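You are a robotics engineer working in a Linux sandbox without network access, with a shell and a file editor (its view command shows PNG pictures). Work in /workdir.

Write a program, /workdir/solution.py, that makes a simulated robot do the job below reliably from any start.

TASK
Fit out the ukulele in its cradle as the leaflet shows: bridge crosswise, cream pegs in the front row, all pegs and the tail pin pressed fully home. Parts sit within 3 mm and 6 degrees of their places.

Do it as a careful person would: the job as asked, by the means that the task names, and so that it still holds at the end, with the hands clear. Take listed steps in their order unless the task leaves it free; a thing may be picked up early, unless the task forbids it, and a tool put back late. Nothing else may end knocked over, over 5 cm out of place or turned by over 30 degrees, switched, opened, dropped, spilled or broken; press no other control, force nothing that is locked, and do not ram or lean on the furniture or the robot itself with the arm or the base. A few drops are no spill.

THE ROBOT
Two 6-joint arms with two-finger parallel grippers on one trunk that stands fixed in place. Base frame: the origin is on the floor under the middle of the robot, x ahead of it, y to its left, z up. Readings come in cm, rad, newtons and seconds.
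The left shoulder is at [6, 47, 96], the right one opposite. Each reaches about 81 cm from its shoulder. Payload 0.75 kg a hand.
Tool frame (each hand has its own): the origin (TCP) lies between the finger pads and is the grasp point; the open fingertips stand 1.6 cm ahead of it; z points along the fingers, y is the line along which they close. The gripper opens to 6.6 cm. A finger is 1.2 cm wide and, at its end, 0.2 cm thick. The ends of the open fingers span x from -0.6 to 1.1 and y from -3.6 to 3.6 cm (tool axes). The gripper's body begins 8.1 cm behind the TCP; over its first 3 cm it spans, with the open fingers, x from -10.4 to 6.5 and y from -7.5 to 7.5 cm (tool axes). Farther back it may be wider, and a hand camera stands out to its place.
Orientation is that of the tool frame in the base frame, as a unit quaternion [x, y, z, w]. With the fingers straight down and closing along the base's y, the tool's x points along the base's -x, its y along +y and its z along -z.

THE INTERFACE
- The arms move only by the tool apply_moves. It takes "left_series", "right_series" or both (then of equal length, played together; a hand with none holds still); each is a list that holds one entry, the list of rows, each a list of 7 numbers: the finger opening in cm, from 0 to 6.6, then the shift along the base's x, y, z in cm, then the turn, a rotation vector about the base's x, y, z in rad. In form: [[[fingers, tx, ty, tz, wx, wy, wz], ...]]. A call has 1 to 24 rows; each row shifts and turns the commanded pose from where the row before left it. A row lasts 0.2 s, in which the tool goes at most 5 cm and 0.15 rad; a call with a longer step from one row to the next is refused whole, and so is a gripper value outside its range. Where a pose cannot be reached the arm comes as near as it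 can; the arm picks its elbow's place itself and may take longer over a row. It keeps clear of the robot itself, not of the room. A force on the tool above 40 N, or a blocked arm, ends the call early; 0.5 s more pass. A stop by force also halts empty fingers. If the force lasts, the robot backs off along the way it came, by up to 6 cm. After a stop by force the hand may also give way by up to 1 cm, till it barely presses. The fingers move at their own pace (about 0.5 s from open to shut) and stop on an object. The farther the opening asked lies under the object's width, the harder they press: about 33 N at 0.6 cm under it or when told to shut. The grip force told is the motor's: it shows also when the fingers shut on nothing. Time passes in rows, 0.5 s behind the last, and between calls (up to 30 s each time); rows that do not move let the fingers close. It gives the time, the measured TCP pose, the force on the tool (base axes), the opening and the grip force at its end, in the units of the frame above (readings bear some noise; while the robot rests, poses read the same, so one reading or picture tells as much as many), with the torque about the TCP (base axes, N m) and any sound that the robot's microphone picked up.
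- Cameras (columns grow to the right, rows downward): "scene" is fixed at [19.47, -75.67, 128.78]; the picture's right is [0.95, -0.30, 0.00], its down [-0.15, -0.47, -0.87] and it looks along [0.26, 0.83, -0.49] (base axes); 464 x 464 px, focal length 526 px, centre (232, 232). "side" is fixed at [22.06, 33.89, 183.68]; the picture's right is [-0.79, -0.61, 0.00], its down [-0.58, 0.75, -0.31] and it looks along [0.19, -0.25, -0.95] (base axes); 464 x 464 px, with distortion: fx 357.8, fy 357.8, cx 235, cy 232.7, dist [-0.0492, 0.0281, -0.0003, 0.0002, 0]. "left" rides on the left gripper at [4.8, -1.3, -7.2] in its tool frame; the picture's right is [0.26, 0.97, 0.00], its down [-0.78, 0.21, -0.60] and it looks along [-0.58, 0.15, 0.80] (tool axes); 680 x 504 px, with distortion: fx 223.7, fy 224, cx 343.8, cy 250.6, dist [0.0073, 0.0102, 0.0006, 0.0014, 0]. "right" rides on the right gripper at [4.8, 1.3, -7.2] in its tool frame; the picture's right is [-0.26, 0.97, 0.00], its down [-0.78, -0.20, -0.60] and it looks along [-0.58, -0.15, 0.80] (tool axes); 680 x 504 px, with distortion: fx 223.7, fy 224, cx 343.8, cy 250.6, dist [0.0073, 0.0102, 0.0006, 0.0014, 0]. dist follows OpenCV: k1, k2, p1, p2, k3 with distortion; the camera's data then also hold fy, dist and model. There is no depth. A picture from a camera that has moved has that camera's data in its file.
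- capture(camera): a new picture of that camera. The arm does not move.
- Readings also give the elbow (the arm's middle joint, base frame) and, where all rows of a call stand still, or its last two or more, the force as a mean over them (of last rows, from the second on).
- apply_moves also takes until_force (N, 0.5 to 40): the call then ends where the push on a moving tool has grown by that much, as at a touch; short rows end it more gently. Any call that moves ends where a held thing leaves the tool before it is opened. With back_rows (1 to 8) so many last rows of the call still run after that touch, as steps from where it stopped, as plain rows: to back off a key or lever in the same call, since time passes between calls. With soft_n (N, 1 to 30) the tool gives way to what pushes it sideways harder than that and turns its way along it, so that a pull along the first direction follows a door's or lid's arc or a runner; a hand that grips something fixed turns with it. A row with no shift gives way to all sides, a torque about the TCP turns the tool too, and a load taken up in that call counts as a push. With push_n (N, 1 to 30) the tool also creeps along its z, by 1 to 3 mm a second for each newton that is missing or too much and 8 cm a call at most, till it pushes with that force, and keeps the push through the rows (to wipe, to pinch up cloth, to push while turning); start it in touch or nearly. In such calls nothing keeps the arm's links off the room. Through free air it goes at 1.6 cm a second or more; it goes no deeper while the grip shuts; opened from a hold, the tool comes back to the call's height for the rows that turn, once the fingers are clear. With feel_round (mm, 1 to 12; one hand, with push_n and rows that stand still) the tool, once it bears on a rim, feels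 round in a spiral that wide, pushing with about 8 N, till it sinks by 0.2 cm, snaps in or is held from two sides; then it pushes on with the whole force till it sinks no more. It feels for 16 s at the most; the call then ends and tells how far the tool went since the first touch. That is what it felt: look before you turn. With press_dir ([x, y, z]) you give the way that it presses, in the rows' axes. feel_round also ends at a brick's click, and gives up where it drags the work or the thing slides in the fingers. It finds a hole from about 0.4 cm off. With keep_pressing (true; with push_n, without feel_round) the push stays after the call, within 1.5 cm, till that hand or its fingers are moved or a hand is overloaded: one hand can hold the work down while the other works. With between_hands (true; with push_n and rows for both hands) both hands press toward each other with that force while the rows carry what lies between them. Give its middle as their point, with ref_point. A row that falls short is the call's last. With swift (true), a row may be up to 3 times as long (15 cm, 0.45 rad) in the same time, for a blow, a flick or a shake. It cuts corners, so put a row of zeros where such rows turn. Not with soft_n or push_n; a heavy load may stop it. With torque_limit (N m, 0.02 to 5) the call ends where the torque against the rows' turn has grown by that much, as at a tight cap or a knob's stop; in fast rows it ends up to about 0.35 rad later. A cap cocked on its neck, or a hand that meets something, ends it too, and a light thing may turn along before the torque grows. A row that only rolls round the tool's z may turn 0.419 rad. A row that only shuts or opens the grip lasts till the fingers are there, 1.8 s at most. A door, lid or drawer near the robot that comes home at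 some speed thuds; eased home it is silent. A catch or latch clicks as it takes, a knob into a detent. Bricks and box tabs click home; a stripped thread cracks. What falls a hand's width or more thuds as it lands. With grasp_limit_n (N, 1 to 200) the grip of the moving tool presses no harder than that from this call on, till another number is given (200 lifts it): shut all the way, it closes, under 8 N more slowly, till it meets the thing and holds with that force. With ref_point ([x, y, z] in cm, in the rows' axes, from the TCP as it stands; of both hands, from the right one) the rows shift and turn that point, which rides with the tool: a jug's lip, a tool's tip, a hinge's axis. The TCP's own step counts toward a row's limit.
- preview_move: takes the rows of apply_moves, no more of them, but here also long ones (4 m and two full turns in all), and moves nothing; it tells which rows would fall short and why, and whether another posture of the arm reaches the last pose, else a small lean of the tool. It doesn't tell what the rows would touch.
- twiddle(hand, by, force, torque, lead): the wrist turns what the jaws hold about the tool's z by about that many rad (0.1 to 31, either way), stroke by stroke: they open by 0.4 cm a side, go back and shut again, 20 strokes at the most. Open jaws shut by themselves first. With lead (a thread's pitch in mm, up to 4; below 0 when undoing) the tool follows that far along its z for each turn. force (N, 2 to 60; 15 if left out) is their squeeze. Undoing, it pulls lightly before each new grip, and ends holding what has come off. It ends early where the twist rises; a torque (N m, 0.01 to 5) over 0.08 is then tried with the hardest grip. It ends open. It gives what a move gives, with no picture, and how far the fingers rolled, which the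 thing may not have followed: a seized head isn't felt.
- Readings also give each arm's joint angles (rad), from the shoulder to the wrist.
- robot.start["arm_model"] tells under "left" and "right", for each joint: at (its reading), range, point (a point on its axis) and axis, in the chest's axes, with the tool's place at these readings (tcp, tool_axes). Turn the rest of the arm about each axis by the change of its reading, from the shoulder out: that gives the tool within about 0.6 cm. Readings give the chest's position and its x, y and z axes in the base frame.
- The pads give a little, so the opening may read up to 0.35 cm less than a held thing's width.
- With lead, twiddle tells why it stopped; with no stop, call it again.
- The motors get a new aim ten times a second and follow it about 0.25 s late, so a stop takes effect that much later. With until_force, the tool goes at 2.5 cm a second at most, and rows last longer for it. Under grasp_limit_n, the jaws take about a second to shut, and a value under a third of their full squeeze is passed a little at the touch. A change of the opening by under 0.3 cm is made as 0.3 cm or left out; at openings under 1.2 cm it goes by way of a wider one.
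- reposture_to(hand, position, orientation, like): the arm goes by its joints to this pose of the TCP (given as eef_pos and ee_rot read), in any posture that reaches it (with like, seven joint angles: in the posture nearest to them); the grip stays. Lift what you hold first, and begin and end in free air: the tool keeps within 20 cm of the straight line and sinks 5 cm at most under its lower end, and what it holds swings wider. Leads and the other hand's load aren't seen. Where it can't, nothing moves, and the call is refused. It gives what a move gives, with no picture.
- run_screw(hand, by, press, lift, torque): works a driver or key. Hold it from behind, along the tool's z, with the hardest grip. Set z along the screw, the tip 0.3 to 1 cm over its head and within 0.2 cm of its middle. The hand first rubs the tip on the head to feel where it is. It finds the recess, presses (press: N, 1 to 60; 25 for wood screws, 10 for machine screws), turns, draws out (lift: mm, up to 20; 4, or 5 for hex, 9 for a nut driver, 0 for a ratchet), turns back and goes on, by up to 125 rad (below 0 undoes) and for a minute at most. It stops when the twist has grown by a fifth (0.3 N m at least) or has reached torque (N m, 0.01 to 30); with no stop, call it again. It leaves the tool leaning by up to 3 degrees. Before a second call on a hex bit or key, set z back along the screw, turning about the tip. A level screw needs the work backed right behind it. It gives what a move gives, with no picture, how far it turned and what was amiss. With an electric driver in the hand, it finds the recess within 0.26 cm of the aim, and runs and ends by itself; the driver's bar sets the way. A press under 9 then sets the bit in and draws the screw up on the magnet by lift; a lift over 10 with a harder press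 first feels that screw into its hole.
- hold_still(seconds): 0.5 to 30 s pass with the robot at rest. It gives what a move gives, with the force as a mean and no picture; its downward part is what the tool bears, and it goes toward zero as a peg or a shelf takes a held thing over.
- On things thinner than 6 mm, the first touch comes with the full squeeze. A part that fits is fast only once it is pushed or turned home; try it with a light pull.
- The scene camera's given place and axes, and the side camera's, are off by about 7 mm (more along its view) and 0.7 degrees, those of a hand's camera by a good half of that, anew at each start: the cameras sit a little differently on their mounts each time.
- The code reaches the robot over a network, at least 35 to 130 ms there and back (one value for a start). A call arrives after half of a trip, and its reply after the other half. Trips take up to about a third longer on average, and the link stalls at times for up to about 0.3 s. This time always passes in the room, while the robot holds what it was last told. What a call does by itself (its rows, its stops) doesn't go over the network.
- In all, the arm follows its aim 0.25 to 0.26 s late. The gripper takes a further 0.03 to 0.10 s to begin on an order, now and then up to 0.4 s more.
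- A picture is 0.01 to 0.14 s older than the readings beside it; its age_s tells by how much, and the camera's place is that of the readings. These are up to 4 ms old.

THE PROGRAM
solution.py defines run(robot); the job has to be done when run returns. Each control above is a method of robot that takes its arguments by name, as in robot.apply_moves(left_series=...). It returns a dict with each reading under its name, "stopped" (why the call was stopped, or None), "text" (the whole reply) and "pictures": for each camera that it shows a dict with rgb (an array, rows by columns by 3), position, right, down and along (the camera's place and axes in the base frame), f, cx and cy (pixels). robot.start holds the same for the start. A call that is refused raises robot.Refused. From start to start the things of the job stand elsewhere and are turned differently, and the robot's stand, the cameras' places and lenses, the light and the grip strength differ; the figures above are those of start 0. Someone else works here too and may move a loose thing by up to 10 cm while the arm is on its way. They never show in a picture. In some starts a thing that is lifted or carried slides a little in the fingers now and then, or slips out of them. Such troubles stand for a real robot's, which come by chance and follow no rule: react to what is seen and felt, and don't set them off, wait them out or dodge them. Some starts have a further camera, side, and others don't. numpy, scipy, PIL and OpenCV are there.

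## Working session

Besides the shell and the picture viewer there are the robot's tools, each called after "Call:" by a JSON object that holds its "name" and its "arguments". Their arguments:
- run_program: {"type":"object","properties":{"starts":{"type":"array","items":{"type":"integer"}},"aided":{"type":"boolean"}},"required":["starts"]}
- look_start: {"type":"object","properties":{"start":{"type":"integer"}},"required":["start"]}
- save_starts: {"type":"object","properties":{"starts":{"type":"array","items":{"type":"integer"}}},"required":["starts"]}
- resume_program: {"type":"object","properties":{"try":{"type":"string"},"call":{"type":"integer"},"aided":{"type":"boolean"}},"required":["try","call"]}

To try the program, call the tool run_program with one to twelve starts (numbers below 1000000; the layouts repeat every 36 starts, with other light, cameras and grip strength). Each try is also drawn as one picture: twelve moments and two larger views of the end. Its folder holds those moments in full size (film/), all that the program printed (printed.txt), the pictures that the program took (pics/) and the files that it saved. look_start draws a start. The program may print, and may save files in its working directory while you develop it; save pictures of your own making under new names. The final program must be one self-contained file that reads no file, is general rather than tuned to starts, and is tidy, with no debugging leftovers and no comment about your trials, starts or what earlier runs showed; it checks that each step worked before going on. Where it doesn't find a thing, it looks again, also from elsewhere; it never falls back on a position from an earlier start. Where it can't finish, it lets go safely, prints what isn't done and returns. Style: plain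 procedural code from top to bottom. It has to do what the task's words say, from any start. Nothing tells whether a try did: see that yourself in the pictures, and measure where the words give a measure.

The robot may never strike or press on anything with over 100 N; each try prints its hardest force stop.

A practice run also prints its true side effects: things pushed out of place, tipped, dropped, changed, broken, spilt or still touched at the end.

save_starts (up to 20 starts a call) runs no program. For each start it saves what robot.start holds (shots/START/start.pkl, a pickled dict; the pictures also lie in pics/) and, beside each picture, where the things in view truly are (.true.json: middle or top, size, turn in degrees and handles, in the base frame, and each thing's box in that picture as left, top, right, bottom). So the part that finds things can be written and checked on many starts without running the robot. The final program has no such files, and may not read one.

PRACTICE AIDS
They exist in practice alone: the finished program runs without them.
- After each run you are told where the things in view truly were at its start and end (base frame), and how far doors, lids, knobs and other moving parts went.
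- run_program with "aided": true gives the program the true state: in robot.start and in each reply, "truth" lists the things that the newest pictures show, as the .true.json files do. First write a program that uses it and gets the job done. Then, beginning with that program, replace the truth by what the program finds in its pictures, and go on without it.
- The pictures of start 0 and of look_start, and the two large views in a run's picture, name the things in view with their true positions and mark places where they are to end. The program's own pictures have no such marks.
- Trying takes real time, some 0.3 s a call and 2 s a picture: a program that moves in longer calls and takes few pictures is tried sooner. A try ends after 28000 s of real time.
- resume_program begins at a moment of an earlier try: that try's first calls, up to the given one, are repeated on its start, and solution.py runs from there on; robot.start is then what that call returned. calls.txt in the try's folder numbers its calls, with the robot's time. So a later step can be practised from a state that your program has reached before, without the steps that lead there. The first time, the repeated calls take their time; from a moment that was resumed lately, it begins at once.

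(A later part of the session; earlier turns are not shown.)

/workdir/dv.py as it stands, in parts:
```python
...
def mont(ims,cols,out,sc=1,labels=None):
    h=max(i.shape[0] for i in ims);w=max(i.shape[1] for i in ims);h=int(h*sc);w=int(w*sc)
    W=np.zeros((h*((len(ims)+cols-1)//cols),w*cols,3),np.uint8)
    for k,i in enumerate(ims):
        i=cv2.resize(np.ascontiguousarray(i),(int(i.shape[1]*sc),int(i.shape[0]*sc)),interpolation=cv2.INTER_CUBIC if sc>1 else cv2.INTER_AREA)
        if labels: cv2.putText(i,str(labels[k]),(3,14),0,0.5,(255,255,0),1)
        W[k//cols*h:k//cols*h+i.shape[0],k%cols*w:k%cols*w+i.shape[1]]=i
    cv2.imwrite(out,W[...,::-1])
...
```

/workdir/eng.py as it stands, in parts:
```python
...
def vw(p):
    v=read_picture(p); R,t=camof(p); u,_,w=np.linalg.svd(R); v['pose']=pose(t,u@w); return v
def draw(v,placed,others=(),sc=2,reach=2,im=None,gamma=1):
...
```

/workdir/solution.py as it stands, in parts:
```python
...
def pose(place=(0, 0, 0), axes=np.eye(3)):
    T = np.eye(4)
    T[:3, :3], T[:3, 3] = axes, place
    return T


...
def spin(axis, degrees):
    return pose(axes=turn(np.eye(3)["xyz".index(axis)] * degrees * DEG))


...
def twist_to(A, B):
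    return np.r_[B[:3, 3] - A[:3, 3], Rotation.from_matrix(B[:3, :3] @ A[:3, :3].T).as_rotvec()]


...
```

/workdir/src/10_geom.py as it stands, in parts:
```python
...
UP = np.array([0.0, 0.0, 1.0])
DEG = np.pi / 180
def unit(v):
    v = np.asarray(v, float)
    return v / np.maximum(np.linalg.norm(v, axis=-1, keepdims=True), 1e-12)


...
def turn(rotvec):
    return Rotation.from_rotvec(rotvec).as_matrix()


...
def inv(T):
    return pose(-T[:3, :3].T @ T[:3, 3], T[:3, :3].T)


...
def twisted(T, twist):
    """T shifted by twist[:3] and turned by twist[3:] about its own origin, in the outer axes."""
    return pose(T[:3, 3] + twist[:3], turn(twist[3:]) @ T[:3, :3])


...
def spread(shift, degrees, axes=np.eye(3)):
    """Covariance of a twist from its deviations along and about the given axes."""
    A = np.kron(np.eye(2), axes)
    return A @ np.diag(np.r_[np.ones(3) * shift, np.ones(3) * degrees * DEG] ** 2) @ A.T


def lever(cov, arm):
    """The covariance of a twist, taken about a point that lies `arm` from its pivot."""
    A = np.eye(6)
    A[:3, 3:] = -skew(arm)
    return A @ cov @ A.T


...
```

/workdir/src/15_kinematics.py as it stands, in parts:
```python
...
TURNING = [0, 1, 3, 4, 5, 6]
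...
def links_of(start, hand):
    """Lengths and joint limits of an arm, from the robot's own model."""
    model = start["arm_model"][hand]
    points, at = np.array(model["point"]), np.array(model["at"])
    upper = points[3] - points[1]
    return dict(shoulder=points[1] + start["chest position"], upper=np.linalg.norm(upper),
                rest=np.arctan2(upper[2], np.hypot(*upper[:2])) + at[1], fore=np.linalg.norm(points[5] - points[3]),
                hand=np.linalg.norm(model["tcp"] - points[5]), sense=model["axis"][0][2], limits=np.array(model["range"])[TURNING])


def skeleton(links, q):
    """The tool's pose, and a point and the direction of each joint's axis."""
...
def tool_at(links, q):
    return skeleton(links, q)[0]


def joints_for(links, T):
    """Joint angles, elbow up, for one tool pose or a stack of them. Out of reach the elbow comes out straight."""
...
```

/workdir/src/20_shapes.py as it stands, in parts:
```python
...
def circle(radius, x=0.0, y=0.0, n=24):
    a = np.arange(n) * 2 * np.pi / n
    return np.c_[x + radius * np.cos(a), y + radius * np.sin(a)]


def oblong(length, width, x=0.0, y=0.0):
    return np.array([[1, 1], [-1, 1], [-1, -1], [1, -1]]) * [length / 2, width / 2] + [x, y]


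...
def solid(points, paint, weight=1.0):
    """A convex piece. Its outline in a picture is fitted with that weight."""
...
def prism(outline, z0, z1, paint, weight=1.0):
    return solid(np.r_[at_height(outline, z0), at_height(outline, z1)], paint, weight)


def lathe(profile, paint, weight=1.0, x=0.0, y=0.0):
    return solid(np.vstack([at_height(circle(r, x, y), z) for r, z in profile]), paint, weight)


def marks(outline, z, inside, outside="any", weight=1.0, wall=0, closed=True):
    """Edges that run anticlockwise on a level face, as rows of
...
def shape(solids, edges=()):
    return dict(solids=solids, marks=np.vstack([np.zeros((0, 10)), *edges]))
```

```bash
cd /workdir; cat > t.py <<'E'
exec(open('/workdir/eng.py').read())
L,log=pickle.load(open('runs/007_start3/log.pkl','rb'))
line='';j=0
for tag,a,q,t,F,M,p,st in log:
    lag=(a-q)/DEG
    if tag[0]=='j': print(line); j=int(tag[1]); line=f'{tag} t{t} {lag.round(2)} F{F} M{M} |'
    elif tag=='hold' and line: line+=f' {lag[j]:.2f}'
    else:
        if line: print(line,F); line=''
        if tag!='pre': print(tag,t,lag.round(2),F,M,p,st or '')
E
python3 t.py | sed 's/  */ /g'
```

```text
repo 1.6 [-0.28 -2.3 1.32 0.36 -0.29 -0.42] [-13.6, 4.0, 2.0] [0.16, 0.37, -0.02] [49.4, -57.67, 87.46] 

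j0 1 t3.4 [ 0.25 -2.64 1.84 -0.05 -0.23 0.04] F[-8.0, 0.7, 1.1] M[-0.02, 0.29, 0.06] | 0.25 0.25 0.25 0.25 0.14
j0 -1 t16.0 [-0.28 -2.7 1.89 0.13 -0.12 0.27] F[2.3, 0.3, 1.9] M[0.13, 0.2, 0.0] | -0.16 -0.05 -0.05 -0.05 -0.05
j1 1 t28.5 [-0.05 -2.34 1.72 -0.05 -0. 0.15] F[-8.0, 2.8, 3.1] M[-0.08, -0.03, -0.04] | -2.34 -2.34 -2.34 -2.40 -2.40
j1 -1 t41.1 [ 0.01 -4.59 1.89 -0.05 -0.29 0.27] F[7.1, -1.3, -5.3] M[0.02, 0.4, 0.05] | -4.53 -4.53 -4.42 -4.31 -4.19
j2 1 t53.7 [ 0.01 -4.13 2.54 0.13 -0.12 0.27] F[12.2, -3.2, -3.6] M[-0.06, -0.33, -0.05] | 2.31 2.31 2.19 2.19 2.14
j2 -1 t66.3 [ 0.01 -3.9 1.43 0.24 -0.23 -0.02] F[-3.0, 0.0, -4.1] M[0.07, 0.22, 0.02] | 1.43 1.49 1.49 1.61 1.72
j3 1 t78.8 [-0.05 -3.73 1.72 0.31 -0.12 -0.02] F[5.4, -0.2, -2.1] M[0.0, 0.35, 0.08] | 0.26 0.26 0.26 0.26 0.26
j3 -1 t91.4 [-0.05 -3.5 1.72 -0.39 0.11 0.38] F[-0.9, 1.1, -1.9] M[0.06, -0.05, -0.07] | -0.39 -0.39 -0.39 -0.39 -0.05
j4 1 t103.9 [ 0.01 -3.45 1.89 0.01 0.3 -0.02] F[2.4, -1.6, -2.7] M[-0.08, -0.38, 0.01] | 0.18 0.07 0.07 0.07 0.01
j4 -1 t116.5 [ 0.01 -3.45 1.89 0.01 -0.4 0.04] F[1.8, -0.2, 0.7] M[0.04, 0.44, 0.04] | -0.29 -0.29 -0.23 -0.23 -0.23
j5 1 t129.1 [ 0.01 -3.33 1.89 -0.05 -0. 0.17] F[4.7, -2.1, 1.3] M[0.13, 0.41, 0.11] | 0.17 0.17 0.17 0.17 0.17
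j5 -1 t141.6 [ 0.01 -3.22 1.84 0.13 0.11 -0.42] F[-1.8, 0.5, -2.0] M[-0.07, -0.28, -0.05] | -0.42 -0.42 -0.42 -0.42 -0.42 [-15.5, 3.3, 0.0]
all n2 1 153.5 [-0. -2.31 1.39 0.34 0.1 -0.03] [-15.5, 3.3, 0.0] [-0.21, -0.38, -0.02] [50.92, -53.85, 86.28] 
all n2 -1 154.4 [-0.16 -4.71 2.69 -0.39 -0.8 -0.02] [17.1, -3.9, -3.5] [0.22, 0.4, -0.05] [49.74, -57.66, 86.26] 
all n4 1 155.8 [ 0.23 -2.14 0.93 0.12 0.5 0.49] [-16.6, 2.1, -0.9] [-0.16, -0.4, 0.05] [50.73, -53.95, 86.19] 
all n4 -1 157.2 [-0.16 -4.53 2.52 -0.05 -0.52 -0.36] [18.1, -3.8, -2.7] [0.2, 0.41, -0.06] [49.69, -57.79, 86.26] 
all n12 1 160.2 [-0. -2.31 1.33 0.52 0.39 -0.26] [-16.4, 2.9, 0.2] [-0.2, -0.37, 0.01] [50.89, -53.92, 86.19] 
all n12 -1 163.1 [-0.16 -4.53 2.24 -0.05 -0.29 -0.02] [17.5, -3.7, -2.8] [0.18, 0.37, 0.0] [49.62, -57.72, 86.2] 
at 45 1 167.9 [-0. -2.32 1.44 0.47 0.07 -0.15] [-14.3, 4.6, -0.8] [-0.21, -0.36, 0.03] [44.55, -57.97, 89.55] 
at 45 -1 172.7 [ 0.11 -4.5 2.24 -0.39 -0.1 0.37] [16.1, -4.5, -1.4] [0.21, 0.39, -0.04] [44.72, -57.87, 88.38] 
at 55 1 177.4 [ 0.01 -2.25 0.99 0.39 0.72 0.1 ] [-17.7, 3.4, -0.6] [-0.25, -0.37, 0.07] [54.5, -58.06, 87.34] 
at 55 -1 182.2 [-0.17 -5. 2.36 -0.3 -0.49 -0.18] [21.4, -3.8, -2.3] [0.24, 0.42, -0.03] [54.57, -57.68, 85.65] 
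at 62 1 186.9 [ 0.1 -2.58 1.27 0.26 0.11 -0.02] [-24.3, 4.5, -0.5] [-0.18, -0.4, 0.02] [61.52, -58.07, 85.13] 
at 62 -1 191.7 [-0.24 -5.39 2.47 -0.03 -0.35 -0.42] [26.2, -5.6, -3.8] [0.22, 0.41, -0.04] [61.47, -57.63, 83.01] 
at 50 1 196.6 [ 0.01 -2.2 1.04 0.36 0.59 -0.09] [-14.1, 3.5, 1.3] [-0.18, -0.36, 0.01] [49.41, -57.92, 83.41] 
at 50 -1 201.3 [-0.16 -4.84 2.42 0.19 -0.39 -0.26] [16.6, -3.7, -5.6] [0.23, 0.41, 0.0] [49.44, -57.75, 82.06] 
z78.0 202.7 [-0.05 -2.43 2.4 0.53 -0.57 -0.43] [4.4, -1.0, 5.9] [0.07, 0.4, 0.07] [49.87, -57.99, 77.88] 
z77.0 204.1 [-0.05 -2.6 2.36 0.46 -0.47 -0.45] [3.1, -0.5, 4.8] [0.09, 0.42, 0.04] [49.84, -57.99, 76.76] 
z76.0 205.5 [-0.05 -2.5 2.37 0.57 -0.69 -0.54] [-1.9, 0.1, 9.1] [0.14, 0.5, 0.03] [49.75, -57.97, 75.77] 
z75.0 206.8 [-0.05 -1.22 2.2 0.74 -1.74 -0.63] [-10.1, 1.5, 26.8] [0.13, 0.98, 0.05] [49.76, -57.99, 75.7] 
z74.0 208.1 [-0.16 0.37 2.09 0.99 -3.27 -1.14] [-3.1, 0.3, -1.0] [0.1, 0.11, -0.04] [49.78, -57.9, 75.78] stopped in row 4 (right hand): the force on the tool passed its limit at 45 N (the readings are from after the stop); the commanded pose is now the measured one
up 211.1 [ 0.01 -2.4 3.57 0.17 -3.35 0.01] [-2.0, 0.7, -10.1] [-0.04, -0.38, -0.09] [49.63, -57.9, 86.36] 
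down 214.1 [ 0.01 1. 2.77 0.63 -3.44 -0.65] [3.6, -0.6, 5.5] [0.06, 0.46, 0.05] [50.23, -58.11, 78.57] 
push 218.6 [ 0.01 -2.73 2.37 -0.06 0.91 0.15] [-9.5, 3.1, 25.1] [0.12, 0.77, 0.04] [50.23, -58.11, 75.69] 
hold 220.2 [ 0.01 -2.73 2.25 -0.06 0.97 0.15] [-9.4, 2.6, 25.0] [0.12, 0.66, 0.03] [50.23, -58.11, 75.69] 
up 223.2 [ 0.01 -5.83 1.16 -0.11 2.43 0.53] [-1.4, 0.9, -9.6] [-0.04, -0.4, -0.06] [49.45, -57.91, 82.81] 
down 226.1 [ 0.01 -3.79 2.35 0.02 1.8 0.04] [4.3, 0.4, 6.4] [0.13, 0.42, 0.09] [50.24, -58.1, 78.88] 
repo 227.0 [ 0.01 -4.65 1.76 0.12 0.09 0.02] [0.0, -0.9, -8.7] [-0.06, -0.35, -0.05] [49.09, -57.74, 79.84] 
up 230.0 [ 0.01 -4.52 1.34 0. 0.14 0.01] [-2.0, -1.2, -9.3] [-0.05, -0.4, -0.04] [49.08, -57.76, 83.78] 
down 232.9 [ 0.01 -2.35 2.35 0.25 -0.38 -0.08] [4.4, -1.1, 5.6] [0.08, 0.44, 0.08] [49.89, -58.02, 79.86] 
```

```bash
cd /workdir; cat > t.py <<'E'
exec(open('/workdir/eng.py').read())
L,log=pickle.load(open('runs/007_start3/log.pkl','rb')); print({k:v for k,v in L.items() if k!='limits'})
for tag,a,q,t,F,M,p,st in log[::12]: print(tag,tool_at(L,q)[:3,3],p,tool_at(L,a)[:3,3])
for n in range(0,40,3):
    st=pickle.load(open(f'shots/{n}/start.pkl','rb'))
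    for h in('left','right'):
        L=links_of(st,h); m=st['arm_model'][h]; q=np.array(st[h+'_joint angles'])[TURNING]
        print(n,h,round(L['rest'],3),round(L['upper'],2),round(L['fore'],2),round(L['hand'],2),tool_at(L,q)[:3,3]-st[h+'_eef_pos'],np.array(m['at'])[TURNING]-q)
E
python3 t.py | sed 's/  */ /g'
```

```text
{'shoulder': array([ 6.01, -47.01, 95.99]), 'upper': np.float64(30.58553416241083), 'rest': np.float64(1.3367528688878405), 'fore': np.float64(29.997548233147324), 'hand': np.float64(19.970793674764156), 'sense': 1.0}
repo [ 50.365 -57.967 86.826] [49.4, -57.67, 87.46] [ 50. -58. 88.]
hold [ 50.601 -58.11 86.636] [49.67, -57.83, 87.32] [ 50. -58. 88.]
hold [ 50.465 -58.085 85.669] [49.55, -57.86, 86.31] [ 50. -58. 88.]
hold [ 50.39 -58.132 85.894] [49.46, -57.86, 86.53] [ 50. -58. 88.]
hold [ 50.589 -58.154 86.217] [49.61, -57.89, 86.83] [ 50. -58. 88.]
hold [ 50.528 -58.151 86.297] [49.62, -57.93, 86.98] [ 50. -58. 88.]
hold [ 50.624 -58.165 86.399] [49.69, -57.91, 87.06] [ 50. -58. 88.]
at 55 1 [ 55.411 -58.227 86.579] [54.5, -58.06, 87.34] [ 55. -58. 88.]
z77.0 [ 50.608 -58.209 75.89 ] [49.84, -57.99, 76.76] [ 50. -58. 77.]
down [ 50.772 -58.267 79.153] [49.89, -58.02, 79.86] [ 50. -58. 80.]
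0 left 1.375 30.58 30.01 19.97 [ 0.019 -0.012 0.035] [ 0. 0. 0.001 0. 0.001 -0.001]
0 right 1.375 30.59 30.0 19.97 [0.015 0.012 0.035] [ 0.001 -0. 0.001 -0. -0. -0.001]
3 left 1.375 30.58 30.0 19.98 [ 0.032 -0.005 0.01 ] [0. 0. 0. 0. 0.001 0. ]
3 right 1.337 30.59 30.0 19.97 [ 1.015 0.571 -0.006] [-0. -0. -0. 0.001 0. -0. ]
6 left 1.375 30.58 30.0 19.97 [-0.04 0.002 -0.037] [-0. 0. -0.001 -0.001 0.001 0. ]
6 right 1.375 30.59 30.0 19.97 [-0.029 0.016 0.005] [-0. 0. -0. -0.001 -0.001 -0. ]
9 left 1.375 30.59 30.0 19.98 [ 0.011 -0.004 -0.01 ] [ 0. -0. 0. -0. -0. 0.001]
9 right 1.375 30.59 30.0 19.97 [-0.004 -0.003 0.053] [-0. 0. 0. 0.001 -0. -0. ]
12 left 1.375 30.58 30.0 19.98 [0.016 0.007 0.003] [ 0.001 0.001 0. -0. -0. -0.001]
12 right 1.375 30.58 29.99 19.97 [ 0.032 -0.031 -0.037] [ 0.001 -0.001 0. 0. 0.001 -0.001]
15 left 1.375 30.58 30.0 19.97 [ 0.002 0.002 -0.033] [ 0. 0. -0.001 0.001 0.001 -0.001]
15 right 1.375 30.59 30.0 19.98 [ 0.001 -0.054 -0.03 ] [ 0.001 0. -0. 0. 0.001 -0. ]
18 left 1.375 30.58 30.0 19.97 [-0.059 -0.01 0.05 ] [-0. 0.001 -0. -0.001 -0. -0.001]
18 right 1.375 30.58 30.0 19.97 [-0.016 -0.021 0.036] [ 0.001 0.001 -0. 0.001 -0. 0. ]
21 left 1.375 30.59 30.0 19.97 [-0.013 -0.008 -0.051] [-0. -0. -0. -0.001 -0. 0. ]
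21 right 1.375 30.59 30.0 19.98 [ 0.009 0.028 -0.021] [-0. -0. 0. 0. -0. -0.001]
24 left 1.375 30.58 30.0 19.97 [-0.037 -0.003 -0.054] [-0. -0.001 -0. -0. -0.001 -0.001]
24 right 1.375 30.59 30.0 19.97 [ 0.035 0.005 -0.032] [ 0. -0.001 0. -0. 0.001 0. ]
27 left 1.375 30.59 30.0 19.97 [0.055 0.014 0.008] [ 0. -0.001 0.001 0.001 0. 0.001]
27 right 1.375 30.58 30.0 19.97 [-0.003 0.025 0.007] [-0.001 0. 0. 0. -0.001 0. ]
30 left 1.375 30.59 30.0 19.97 [-0.005 0.034 0.054] [ 0.001 0.001 0. -0.001 -0.001 -0.001]
30 right 1.375 30.59 30.0 19.98 [0.019 0.018 0.024] [ 0. 0. 0.001 -0.001 0.001 -0. ]
33 left 1.375 30.58 30.0 19.98 [-0.005 0.015 -0.039] [ 0. -0. -0. -0.001 0. -0.001]
33 right 1.375 30.59 30.0 19.97 [-0.021 -0.013 -0.045] [-0. 0. -0. 0.001 -0.001 -0. ]
36 left 1.375 30.59 30.0 19.98 [-0.007 -0.025 -0.02 ] [ 0. -0. 0. 0. 0.001 0.001]
36 right 1.375 30.58 30.0 19.97 [-0.016 -0.011 0.041] [ 0. 0.001 -0. -0.001 -0.001 -0. ]
39 left 1.375 30.59 29.99 19.97 [-0.025 -0.041 0.049] [-0.001 0.001 0.001 -0. 0. 0. ]
39 right 1.375 30.58 30.0 19.97 [ 0.004 -0.051 0.039] [ 0.001 -0. 0.001 0.001 -0.001 0.001]
```

```bash
cd /workdir; python3 - <<'E'
s=open('src/15_kinematics.py').read()
s=s.replace("rest=np.arctan2(upper[2], np.hypot(*upper[:2])) + at[1]","rest=np.arctan2(upper[2], upper @ ahead) + at[1]").replace("    upper = points[3] - points[1]\n","    upper, ahead = points[3] - points[1], np.cross(model[\"axis\"][1], UP)\n")
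open('src/15_kinematics.py','w').write(s)
E
cat > t.py <<'E'
exec(open('/workdir/eng.py').read())
L0,log=pickle.load(open('runs/007_start3/log.pkl','rb')); L=links_of(pickle.load(open(f'shots/3/start.pkl','rb')),'right'); print(L['rest'])
line='';j=0
for tag,a,q,t,F,M,p,st in log:
    a=joints_for(L,tool_at(L0,a)); lag=(a-q)/DEG; T,pts,ax=skeleton(L,q); tau=(np.cross(ax,T[:3,3]-pts)/100)@F+ax@M
    if tag[0]=='j': print(line); j=int(tag[1]); line=f'{tag} {lag.round(2)} tau{tau.round(2)} |'
    elif tag=='hold' and line: line+=f' {lag[j]:.2f}'
    else:
        if line: print(line); line=''
        if tag!='pre': print(tag,lag.round(2),'tau',tau.round(2),p)
E
python3 t.py | sed 's/  */ /g'
```

```text
1.3747992444033594
repo [-0.28 -0.12 -0.86 0.36 -0.29 -0.42] tau [0.26 0.72 4.74 0.08 3.14 0.04] [49.4, -57.67, 87.46]

j0 1 [ 0.25 -0.46 -0.34 -0.05 -0.23 0.04] tau[-0.21 0.47 2.73 -0.24 1.82 -0.06] | 0.25 0.25 0.25 0.25 0.14
j0 -1 [-0.28 -0.52 -0.29 0.13 -0.12 0.27] tau[ 0.38 -0.81 -1.07 0.23 -0.25 0.02] | -0.16 -0.05 -0.05 -0.05 -0.05
j1 1 [-0.05 -0.16 -0.46 -0.05 -0. 0.15] tau[ 0.31 -0.38 2.26 0.04 1.59 0.03] | -0.16 -0.16 -0.16 -0.22 -0.22
j1 -1 [ 0.01 -2.41 -0.29 -0.05 -0.29 0.27] tau[ 0.25 2.04 -0.69 -0.01 -0.91 -0.04] | -2.35 -2.35 -2.24 -2.13 -2.01
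j2 1 [ 0.01 -1.95 0.36 0.13 -0.12 0.27] tau[-0.12 -0.3 -4.13 0.11 -2.81 0.04] | 0.13 0.13 0.01 0.01 -0.04
j2 -1 [ 0.01 -1.72 -0.75 0.24 -0.23 -0.02] tau[-0.31 2.34 2.41 -0.17 0.9 -0.01] | -0.75 -0.69 -0.69 -0.57 -0.46
j3 1 [-0.05 -1.55 -0.46 0.31 -0.12 -0.02] tau[ 0.51 0.79 -0.92 0.09 -0.63 -0.05] | 0.26 0.26 0.26 0.26 0.26
j3 -1 [-0.05 -1.32 -0.46 -0.39 0.11 0.38] tau[0.31 0.93 0.92 0.2 0.25 0.08] | -0.39 -0.39 -0.39 -0.39 -0.05
j4 1 [ 0.01 -1.27 -0.29 0.01 0.3 -0.02] tau[-0.41 0.53 -0.62 -0.15 -0.91 -0.03] | 0.18 0.07 0.07 0.07 0.01
j4 -1 [ 0.01 -1.27 -0.29 0.01 -0.4 0.04] tau[ 0.15 -0.04 -0.39 -0.03 0.06 -0.03] | -0.29 -0.29 -0.23 -0.23 -0.23
j5 1 [ 0.01 -1.15 -0.29 -0.05 -0. 0.17] tau[-0.29 -0.62 -1.72 -0.13 -0.61 -0.09] | 0.17 0.17 0.17 0.17 0.17
j5 -1 [ 0.01 -1.04 -0.34 0.13 0.11 -0.42] tau[-0.03 0.78 0.94 0.01 0.14 0.04] | -0.42 -0.42 -0.42 -0.42 -0.42
all n2 1 [-0. -0.13 -0.79 0.34 0.1 -0.03] tau [ 0.4 1.13 5.09 -0.22 2.73 -0.03] [50.92, -53.85, 86.28]
all n2 -1 [-0.16 -2.53 0.51 -0.39 -0.8 -0.02] tau [ 0.07 0.31 -4.75 0.29 -2.94 0.09] [49.74, -57.66, 86.26]
all n4 1 [ 0.23 0.04 -1.25 0.12 0.5 0.49] tau [-0.16 1.62 5.65 -0.48 2.89 -0.1 ] [50.73, -53.95, 86.19]
all n4 -1 [-0.16 -2.35 0.34 -0.05 -0.52 -0.36] tau [ 0.23 -0.13 -5.3 0.33 -3.14 0.09] [49.69, -57.79, 86.26]
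all n12 1 [-0. -0.13 -0.85 0.52 0.39 -0.26] tau [ 0.18 1.13 5.33 -0.33 2.89 -0.06] [50.89, -53.92, 86.19]
all n12 -1 [-0.16 -2.35 0.06 -0.05 -0.29 -0.02] tau [ 0.27 -0.09 -5.13 0.28 -3.06 0.03] [49.62, -57.72, 86.2]
at 45 1 [-0. -0.14 -0.74 0.47 0.07 -0.15] tau [ 0.23 0.89 5.07 -0.14 2.58 -0.06] [44.55, -57.97, 89.55]
at 45 -1 [ 0.11 -2.32 0.06 -0.39 -0.1 0.37] tau [-0.03 -0.27 -5.13 0.26 -2.83 0.07] [44.72, -57.87, 88.38]
at 55 1 [ 0.01 -0.07 -1.19 0.39 0.72 0.1 ] tau [-0.23 1.44 5.58 -0.37 3.15 -0.11] [54.5, -58.06, 87.34]
at 55 -1 [-0.17 -2.82 0.18 -0.3 -0.49 -0.18] tau [ 0.4 -0.64 -6.04 0.42 -3.78 0.07] [54.57, -57.68, 85.65]
at 62 1 [ 0.1 -0.4 -0.91 0.26 0.11 -0.02] tau [-0.17 2.55 6.8 -0.25 4.46 -0.05] [61.52, -58.07, 85.13]
at 62 -1 [-0.24 -3.21 0.29 -0.03 -0.35 -0.42] tau [-0.36 -0.9 -6.29 0.13 -4.78 0.07] [61.47, -57.63, 83.01]
at 50 1 [ 0.01 -0.02 -1.14 0.36 0.59 -0.09] tau [-0.01 0.84 4.71 -0.18 2.42 -0.04] [49.41, -57.92, 83.41]
at 50 -1 [-0.16 -2.66 0.24 0.19 -0.39 -0.26] tau [ 0.18 0.58 -4.58 0.25 -2.77 0.03] [49.44, -57.75, 82.06]
z78.0 [-0.05 -0.25 0.22 0.53 -0.57 -0.43] tau [ 0.12 -3.08 -2.88 0.01 -0.66 -0.06] [49.87, -57.99, 77.88]
z77.0 [-0.05 -0.42 0.18 0.46 -0.47 -0.45] tau [ 0.16 -2.34 -2.01 0.04 -0.33 -0.03] [49.84, -57.99, 76.76]
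z76.0 [-0.05 -0.32 0.19 0.57 -0.69 -0.54] tau [-0.13 -3.21 -0.83 -0.02 0.61 -0.01] [49.75, -57.97, 75.77]
z75.0 [-0.05 0.96 0.02 0.74 -1.74 -0.63] tau [-0.4 -9.04 -1.03 -0.17 2.15 -0.03] [49.76, -57.99, 75.7]
z74.0 [-0.16 2.55 -0.09 0.99 -3.27 -1.14] tau [-0.25 1.2 1.65 -0.01 0.76 0.06] [49.78, -57.9, 75.78]
up [ 0.01 -0.22 1.39 0.17 -3.35 0.01] tau [-0. 4.37 3.23 0.03 0.3 0.08] [49.63, -57.9, 86.36]
down [ 0.01 3.18 0.59 0.63 -3.44 -0.65] tau [ 0.18 -2.68 -2.39 0.02 -0.44 -0.04] [50.23, -58.11, 78.57]
push [ 0.01 -0.55 0.19 -0.06 0.91 0.15] tau [ 0.36 -8.64 -1.03 0.05 1.86 -0.02] [50.23, -58.11, 75.69]
hold [ 0.01 -0.55 0.07 -0.06 0.97 0.15] tau [ 0.14 -8.73 -1.19 0.03 1.72 -0.01] [50.23, -58.11, 75.69]
up [ 0.01 -3.65 -1.02 -0.11 2.43 0.53] tau [0.18 4.11 2.75 0.08 0.17 0.05] [49.45, -57.91, 82.81]
down [ 0.01 -1.61 0.17 0.02 1.8 0.04] tau [ 0.74 -3.17 -2.81 0.2 -0.55 -0.07] [50.24, -58.1, 78.88]
repo [ 0.01 -2.47 -0.42 0.12 0.09 0.02] tau [-0.44 3.47 1.72 -0.11 -0.21 0.04] [49.09, -57.74, 79.84]
up [ 0.01 -2.34 -0.84 0. 0.14 0.01] tau [-0.77 3.93 2.69 -0.26 0.12 0.03] [49.08, -57.76, 83.78]
down [ 0.01 -0.17 0.17 0.25 -0.38 -0.08] tau [ 0.08 -2.82 -2.79 -0.01 -0.62 -0.07] [49.89, -58.02, 79.86]
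```

```bash
cd /workdir; cat > e3.py <<'E'
import pickle
def run(robot):
    h='right'; L=links_of(robot.start,h); log=[]
    def rd(r,tag):
        q=np.array(r[h+'_joint angles'])[TURNING]; log.append((tag,aim.copy(),q,r['time'],r[h+'_contact_force'],r[h+'_torque'],r[h+'_eef_pos'],r['stopped'])); return q
    def go(qs,tag,w=0,**kw):
        nonlocal aim
        rows=[]
        for q in qs:
            rows.append([w,*twist_to(tool_at(L,aim),tool_at(L,q))]); aim=np.array(q)
        for i in range(0,len(rows),24): r=robot.apply_moves(right_series=[rows[i:i+24]],**kw)
        return rd(r,tag)
    def line(q1,n): return [aim+(q1-aim)*(k+1)/n for k in range(n)]
    T=pose([54,-58,86],spin('y',170)[:3,:3]); aim=joints_for(L,T)
    r=robot.reposture_to(hand=h,position=T[:3,3].tolist(),orientation=Rotation.from_matrix(T[:3,:3]).as_quat().tolist()); rd(r,'repo')
    go(line(aim+2*DEG,5),'pre')
    for s,n in ((1,20),(-1,45),(1,45)):
        for k in range(n): go([aim+s*np.array([.04,.1,.06,.05,.05,.05])*DEG],f's{s}')
    pickle.dump((L,log),open('log.pkl','wb'))
E
cat src/0*.py src/1*.py e3.py > solution.py
cat > plot.py <<'E'
import numpy as np,cv2
def plot(series,w=600,h=300,title='',step=None):
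    im=np.full((h,w,3),255,np.uint8); X=np.concatenate([s[0] for s in series]);Y=np.concatenate([s[1] for s in series])
    x0,x1,y0,y1=X.min(),X.max()+1e-9,Y.min(),Y.max()+1e-9
    f=lambda x,y:(int(30+(x-x0)/(x1-x0)*(w-40)),int(h-10-(y-y0)/(y1-y0)*(h-30)))
    if step:
        for y in np.arange(np.ceil(y0/step)*step,y1,step): cv2.line(im,f(x0,y),f(x1,y),(220,220,220)); cv2.putText(im,f'{y:.1f}',(0,f(x0,y)[1]),0,.35,(0,0,0))
    for (x,y),c in zip(series,[(200,0,0),(0,0,200),(0,150,0),(150,0,150),(0,150,150)]*5):
        p=[f(a,b) for a,b in zip(x,y)]
        for a,b in zip(p,p[1:]): cv2.line(im,a,b,c)
        for a in p: cv2.circle(im,a,1,c,-1)
    cv2.putText(im,title,(35,14),0,.45,(0,0,0)); return im
E
```

```text
(no output)
```

Call:
{"name": "run_program", "arguments": {"starts": [3]}}

```text
start 3: the program ran to its end; ended at 89 s after 112 calls; force stops 0; side effects: none; picture: runs/008_start3/film.png
truly, at the start (base frame, cm): round soundboard middle [55.8, 35.8, 74.9], turned 69.0 degrees; cream bone saddle middle [39.0, 28.5, 75.4], turned -90.0 degrees; black string nut middle [43.5, 18.9, 74.9], turned -2.0 degrees; dark fretboard middle [42.5, -8.1, 75.1], turned -83.0 degrees; shell medallion middle [35.0, 4.2, 74.7], turned -10.0 degrees; shell medallion middle [40.9, 11.4, 74.7], turned -102.0 degrees; cream tuning peg middle [37.0, -30.5, 76.3], turned -90.0 degrees; cream tuning peg middle [37.0, -35.5, 76.3], turned -90.0 degrees; cream tuning peg middle [37.0, -40.5, 76.3], turned -90.0 degrees; cream tuning peg middle [37.0, -45.5, 76.3], turned -90.0 degrees; black tuning peg middle [42.5, -30.5, 76.3], turned -90.0 degrees; black tuning peg middle [42.5, -35.5, 76.3], turned -90.0 degrees; black tuning peg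 middle [42.5, -40.5, 76.3], turned -90.0 degrees; black tuning peg middle [42.5, -45.5, 76.3], turned -90.0 degrees; brass tail pin middle [39.7, -50.5, 76.0], turned -90.0 degrees; ukulele body middle [56.0, -10.7, 76.9], turned -90.0 degrees
truly, at the end (base frame, cm): round soundboard middle [55.8, 35.8, 74.9], turned 69.0 degrees; cream bone saddle middle [39.0, 28.5, 75.4], turned -90.0 degrees; black string nut middle [43.5, 18.9, 74.9], turned -2.0 degrees; dark fretboard middle [42.5, -8.1, 75.1], turned -83.0 degrees; shell medallion middle [35.0, 4.2, 74.7], turned -10.0 degrees; shell medallion middle [40.9, 11.4, 74.7], turned -102.0 degrees; cream tuning peg middle [37.0, -30.5, 76.3], turned -90.0 degrees; cream tuning peg middle [37.0, -35.5, 76.3], turned -90.0 degrees; cream tuning peg middle [37.0, -40.5, 76.3], turned -90.0 degrees; cream tuning peg middle [37.0, -45.5, 76.3], turned -90.0 degrees; black tuning peg middle [42.5, -30.5, 76.3], turned -90.0 degrees; black tuning peg middle [42.5, -35.5, 76.3], turned -90.0 degrees; black tuning peg middle [42.5, -40.5, 76.3], turned -90.0 degrees; black tuning peg middle [42.5, -45.5, 76.3], turned -90.0 degrees; brass tail pin middle [39.7, -50.5, 76.0], turned -90.0 degrees; ukulele body middle [56.0, -10.7, 76.9], turned -90.0 degrees
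```

```bash
cd /workdir; cat > t.py <<'E'
exec(open('/workdir/eng.py').read()); from plot import plot
L,log=pickle.load(open(sorted(glob.glob('runs/*/log.pkl'))[-1],'rb'))
A=np.array([l[1] for l in log[1:]])/DEG;Q=np.array([l[2] for l in log[1:]])/DEG; n=np.arange(len(A))
mont([plot([(n,A[:,j]-A[0,j]),(n,Q[:,j]-A[0,j])],title=f'joint {j}',step=.5) for j in range(6)],3,'v/m.png')
E
python3 t.py
```

```text
(no output)
```

View /workdir/v/m.png

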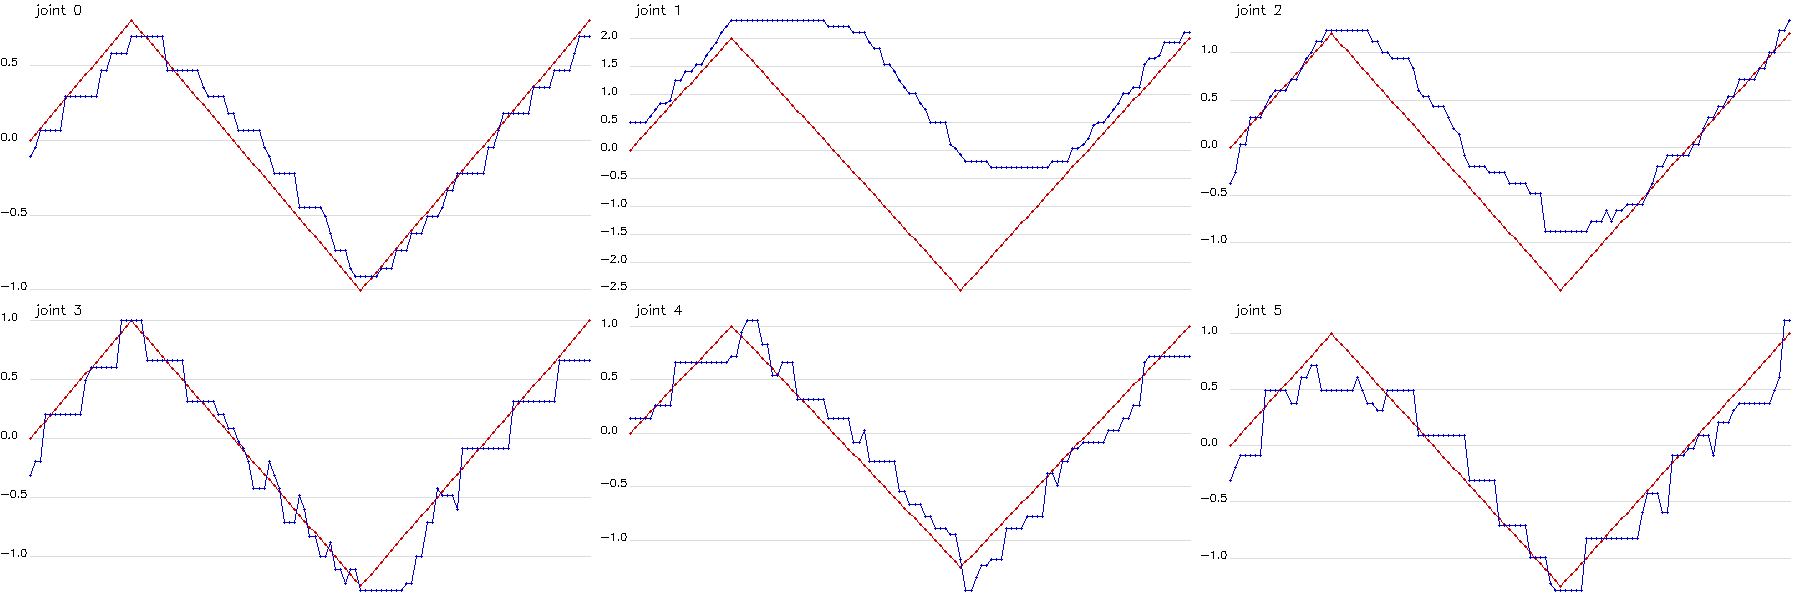

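```bash
cd /workdir; python3 - <<'E'
s=open('e3.py').read()
s=s.replace("pose([54,-58,86]","pose([57,-31,82.5]").replace("w=0,","w=3,")
s=s.replace("    for s,n in ((1,20),(-1,45),(1,45)):\n        for k in range(n): go([aim+s*np.array([.04,.1,.06,.05,.05,.05])*DEG],f's{s}')",
"    pics=[]\n    for s,n in ((1,16),(-1,24),(1,16)):\n        for k in range(n): go([aim+s*np.array([.04,.05*(s>0),.07,.06,.06,.06])*DEG],f's{s}'); pics.append(robot.capture(camera=h)['pictures'][h])\n    pickle.dump(pics,open('pics.pkl','wb'))")
s=s.replace("    T=pose(","    robot.reposture_to(hand=h,position=[48,-31,95],orientation=[0,1,0,0])\n    T=pose(").replace("go(line(aim+2*DEG,5),'pre')","go(line(aim-1*DEG,5),'pre'); go(line(aim+np.array([1,2.5,1,1,1,1])*DEG,5),'pre')")
open('e3.py','w').write(s)
E
cat src/0*.py src/1*.py e3.py > solution.py
```

```text
(no output)
```

Call:
{"name": "run_program", "arguments": {"starts": [3]}}

```text
start 3: the program ran to its end; ended at 54 s after 116 calls; force stops 0; side effects: uke body is still touched; picture: runs/009_start3/film.png
truly, at the start (base frame, cm): round soundboard middle [55.8, 35.8, 74.9], turned 69.0 degrees; cream bone saddle middle [39.0, 28.5, 75.4], turned -90.0 degrees; black string nut middle [43.5, 18.9, 74.9], turned -2.0 degrees; dark fretboard middle [42.5, -8.1, 75.1], turned -83.0 degrees; shell medallion middle [35.0, 4.2, 74.7], turned -10.0 degrees; shell medallion middle [40.9, 11.4, 74.7], turned -102.0 degrees; cream tuning peg middle [37.0, -30.5, 76.3], turned -90.0 degrees; cream tuning peg middle [37.0, -35.5, 76.3], turned -90.0 degrees; cream tuning peg middle [37.0, -40.5, 76.3], turned -90.0 degrees; cream tuning peg middle [37.0, -45.5, 76.3], turned -90.0 degrees; black tuning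 peg middle [42.5, -30.5, 76.3], turned -90.0 degrees; black tuning peg middle [42.5, -35.5, 76.3], turned -90.0 degrees; black tuning peg middle [42.5, -40.5, 76.3], turned -90.0 degrees; black tuning peg middle [42.5, -45.5, 76.3], turned -90.0 degrees; brass tail pin middle [39.7, -50.5, 76.0], turned -90.0 degrees; ukulele body middle [56.0, -10.7, 76.9], turned -90.0 degrees
truly, at the end (base frame, cm): round soundboard middle [55.8, 35.8, 74.9], turned 69.0 degrees; cream bone saddle middle [39.0, 28.5, 75.4], turned -90.0 degrees; black string nut middle [43.5, 18.9, 74.9], turned -2.0 degrees; dark fretboard middle [42.5, -8.1, 75.1], turned -83.0 degrees; shell medallion middle [35.0, 4.2, 74.7], turned -10.0 degrees; shell medallion middle [40.9, 11.4, 74.7], turned -102.0 degrees; cream tuning peg middle [37.0, -30.5, 76.3], turned -90.0 degrees; cream tuning peg middle [37.0, -35.5, 76.3], turned -90.0 degrees; cream tuning peg middle [37.0, -40.5, 76.3], turned -90.0 degrees; cream tuning peg middle [37.0, -45.5, 76.3], turned -90.0 degrees; black tuning peg middle [42.5, -30.5, 76.3], turned -90.0 degrees; black tuning peg middle [42.5, -35.5, 76.3], turned -90.0 degrees; black tuning peg middle [42.5, -40.5, 76.3], turned -90.0 degrees; black tuning peg middle [42.5, -45.5, 76.3], turned -90.0 degrees; brass tail pin middle [39.7, -50.5, 76.0], turned -90.0 degrees; ukulele body middle [56.0, -10.8, 76.9], turned -90.0 degrees
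```

```bash
cd /workdir; cat > src/35_things.py <<'E'
# ---------------------------------------------------------------- the things of the job (cm)

# The ukulele's frame: the middle of the sound hole on the top face, y toward the tail.
HALF_BODY = np.array([[1.31, 10.54], [2.92, 10.26], [4.39, 9.63], [5.78, 8.57], [6.83, 7.08], [7.68, 5.47], [8.14, 3.41],
                      [8.33, 1.2], [8.31, -1.02], [7.83, -3.04], [7.08, -5.52], [5.88, -8.11], [5.12, -10.37], [4.55, -12.34],
                      [3.43, -14.69], [2.36, -16.59], [2.2, -18.0], [2.11, -25.0], [2.11, -31.89], [2.78, -33.09],
                      [3.72, -34.65], [3.85, -37.0], [3.95, -41.0], [3.97, -44.61], [3.45, -45.83], [2.53, -46.48], [1.38, -46.9]])
TOP_HEIGHT = 3.8
TAIL_HOLE, NUT_SLOT, DOWELS = 8.3, -31.85, (-14.5, -27.5)
MEDALLION_PITS = [(2.7, -8.5), (-2.7, -8.5)]
PEG_ROWS, PEG_COLUMNS = {"black": 2.3, "cream": -2.3}, (-35.5, -38.5, -41.5, -44.5)
FINGERTIP = np.array([0.34, 0.0, 1.6])


def mirrored(half):
    return np.r_[half[::-1], half * [-1, 1]]


def ukulele_shape():
    edges = [marks(mirrored(HALF_BODY), -0.1, "orange", "table", 0.3, -1), marks(mirrored(HALF_BODY), -2.5, "orange", "any", 0.1, 1),
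             marks(circle(0.43, 0, TAIL_HOLE, 16), 0, "ink", "orange"), marks(oblong(3.66, 0.87, 0, NUT_SLOT), 0, "ink", "orange", 0.5),
             marks(circle(5.05, n=48), 0, "any", "orange", 0.3, -1)]
    for k in range(36):
        angles, radii = (10 * k + np.array([-4.18, 0, 4.18])) * DEG, np.array([5.47, 6.59, 5.47])
        edges.append(marks(np.c_[radii * np.cos(angles), radii * np.sin(angles)], 0, "ink", "orange", closed=False))
    edges += [marks(circle(0.435, x, y, 16), 0, "ink", "orange") for x in PEG_ROWS.values() for y in PEG_COLUMNS]
    edges += [marks(circle(1.45, x, y), 0, "any", "orange", 0.5, -1) for x, y in MEDALLION_PITS]
    solids = [prism(mirrored(HALF_BODY[a:b]) * [0.97, 1], -TOP_HEIGHT, -0.1, "orange", 0) for a, b in ((0, 16), (15, 19), (18, 27))]
    solids += [lathe([(0.3, 0), (0.3, 0.66), (0.19, 0.9)], "cream", 1, 0, y) for y in DOWELS]
    return shape(solids, edges)


def fingers_shape(width):
    """The two fingers at that opening, in the tool's frame."""
    wedge = np.array([(0.84, 0, 1.6), (-0.165, 0, 1.6), (0.84, 0.18, 1.6), (-0.165, 0.18, 1.6), (1.9, 0.55, -3.75), (1.9, 2.55, -3.75),
                      (-2.69, 0.71, -5.45), (-2.69, 2.85, -5.45), (1.57, 0.7, -5.45), (1.57, 2.5, -5.45)])
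    bulge = [(1.77, -3.8), (2.27, -4.3), (2.52, -4.85), (2.42, -5.45), (1.8, -5.85), (1.8, -9), (-2.8, -9), (-2.8, -5.3), (-0.3, -3.8)]
    root = np.array([(x, y, z) for x, z in bulge for y in (0.15 - 0.1 * z, 2.6)])
    return shape([solid(points * [1, side, 1] + [0, side * width / 2, 0], "black", weight)
                  for side in (-1, 1) for points, weight in ((wedge, 1), (root, 0))])


E
cat > t.py <<'E'
exec(open('/workdir/eng.py').read()); from plot import plot
R=sorted(glob.glob('runs/*/pics.pkl'))[-1][:-8]
L,log=pickle.load(open(R+'log.pkl','rb')); pics=pickle.load(open(R+'pics.pkl','rb')); log=log[2:]
r=unit([-0.257,0.966,0]); a=unit([-0.576,-0.153,0.803]); a=unit(a-r*(a@r)); C=pose([4.8,1.3,-7.25],np.c_[r,np.cross(a,r),a])
F=fingers_shape(3); v=vw(pics[0]); v['pose']=C; f=fit(v,F,np.eye(4),spread(.4,.4),blurs=(16,10,6,3),reaches=(8,5,3,2)); print(f['share']); mnt=inv(f['pose'])@C
U=pose([56,7.55,77.8]); form=ukulele_shape(); out=[]; E=np.zeros(6)
for k,p in enumerate(pics):
    v=vw(p); Tr=tool_at(L,log[k+1][2]); T=twisted(Tr,E); v['pose']=T@mnt
    cov=lever(spread(.6,3) if k==0 else spread(.15,.5),U[:3,3]-T[:3,3])
    f=fit(v,form,U,cov,[(F,T)],blurs=(10,6,3,1.5) if k==0 else (3,1.5))
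    Tt=U@inv(f['pose'])@T; E=twist_to(Tr,Tt); out.append(Tt)
    if k==0: E0=E; im=draw(v,[(form,f['pose'])],[(F,T)],sc=1)[::-1,::-1]; print(f['share'],E[:3],E[3:]/DEG)
A=np.array([l[1] for l in log])/DEG;Q=np.array([l[2] for l in log])/DEG; n=np.arange(len(A))
Qt=np.array([joints_for(L,pose(T[:3,3]-E0[:3],turn(-E0[3:])@T[:3,:3])) for T in out])/DEG
ims=[plot([(n,A[:,j]-A[0,j]),(n,Q[:,j]-A[0,j]),(n[1:],Qt[:,j]-A[0,j])],title=f'joint {j}',step=.5) for j in range(6)]
Pr=np.array([tool_at(L,q*DEG)[:3,3] for q in Q[1:]]); Pt=np.array(out)[:,:3,3]-E0[:3]
ims+=[plot([(n[1:],Pr[:,j]*0),(n[1:],Pr[:,j]-Pr[0,j]),(n[1:],Pt[:,j]-Pr[0,j])],title='xyz'[j],step=.1) for j in range(3)]
mont(ims,3,'v/m.png'); cv2.imwrite('v/m2.png',im[...,::-1])
E
python3 t.py
```

```text
0.8238805970149253
0.8805917576611484 [-0.277  0.218  0.617] [ 1.813 -0.154 -5.06 ]
```

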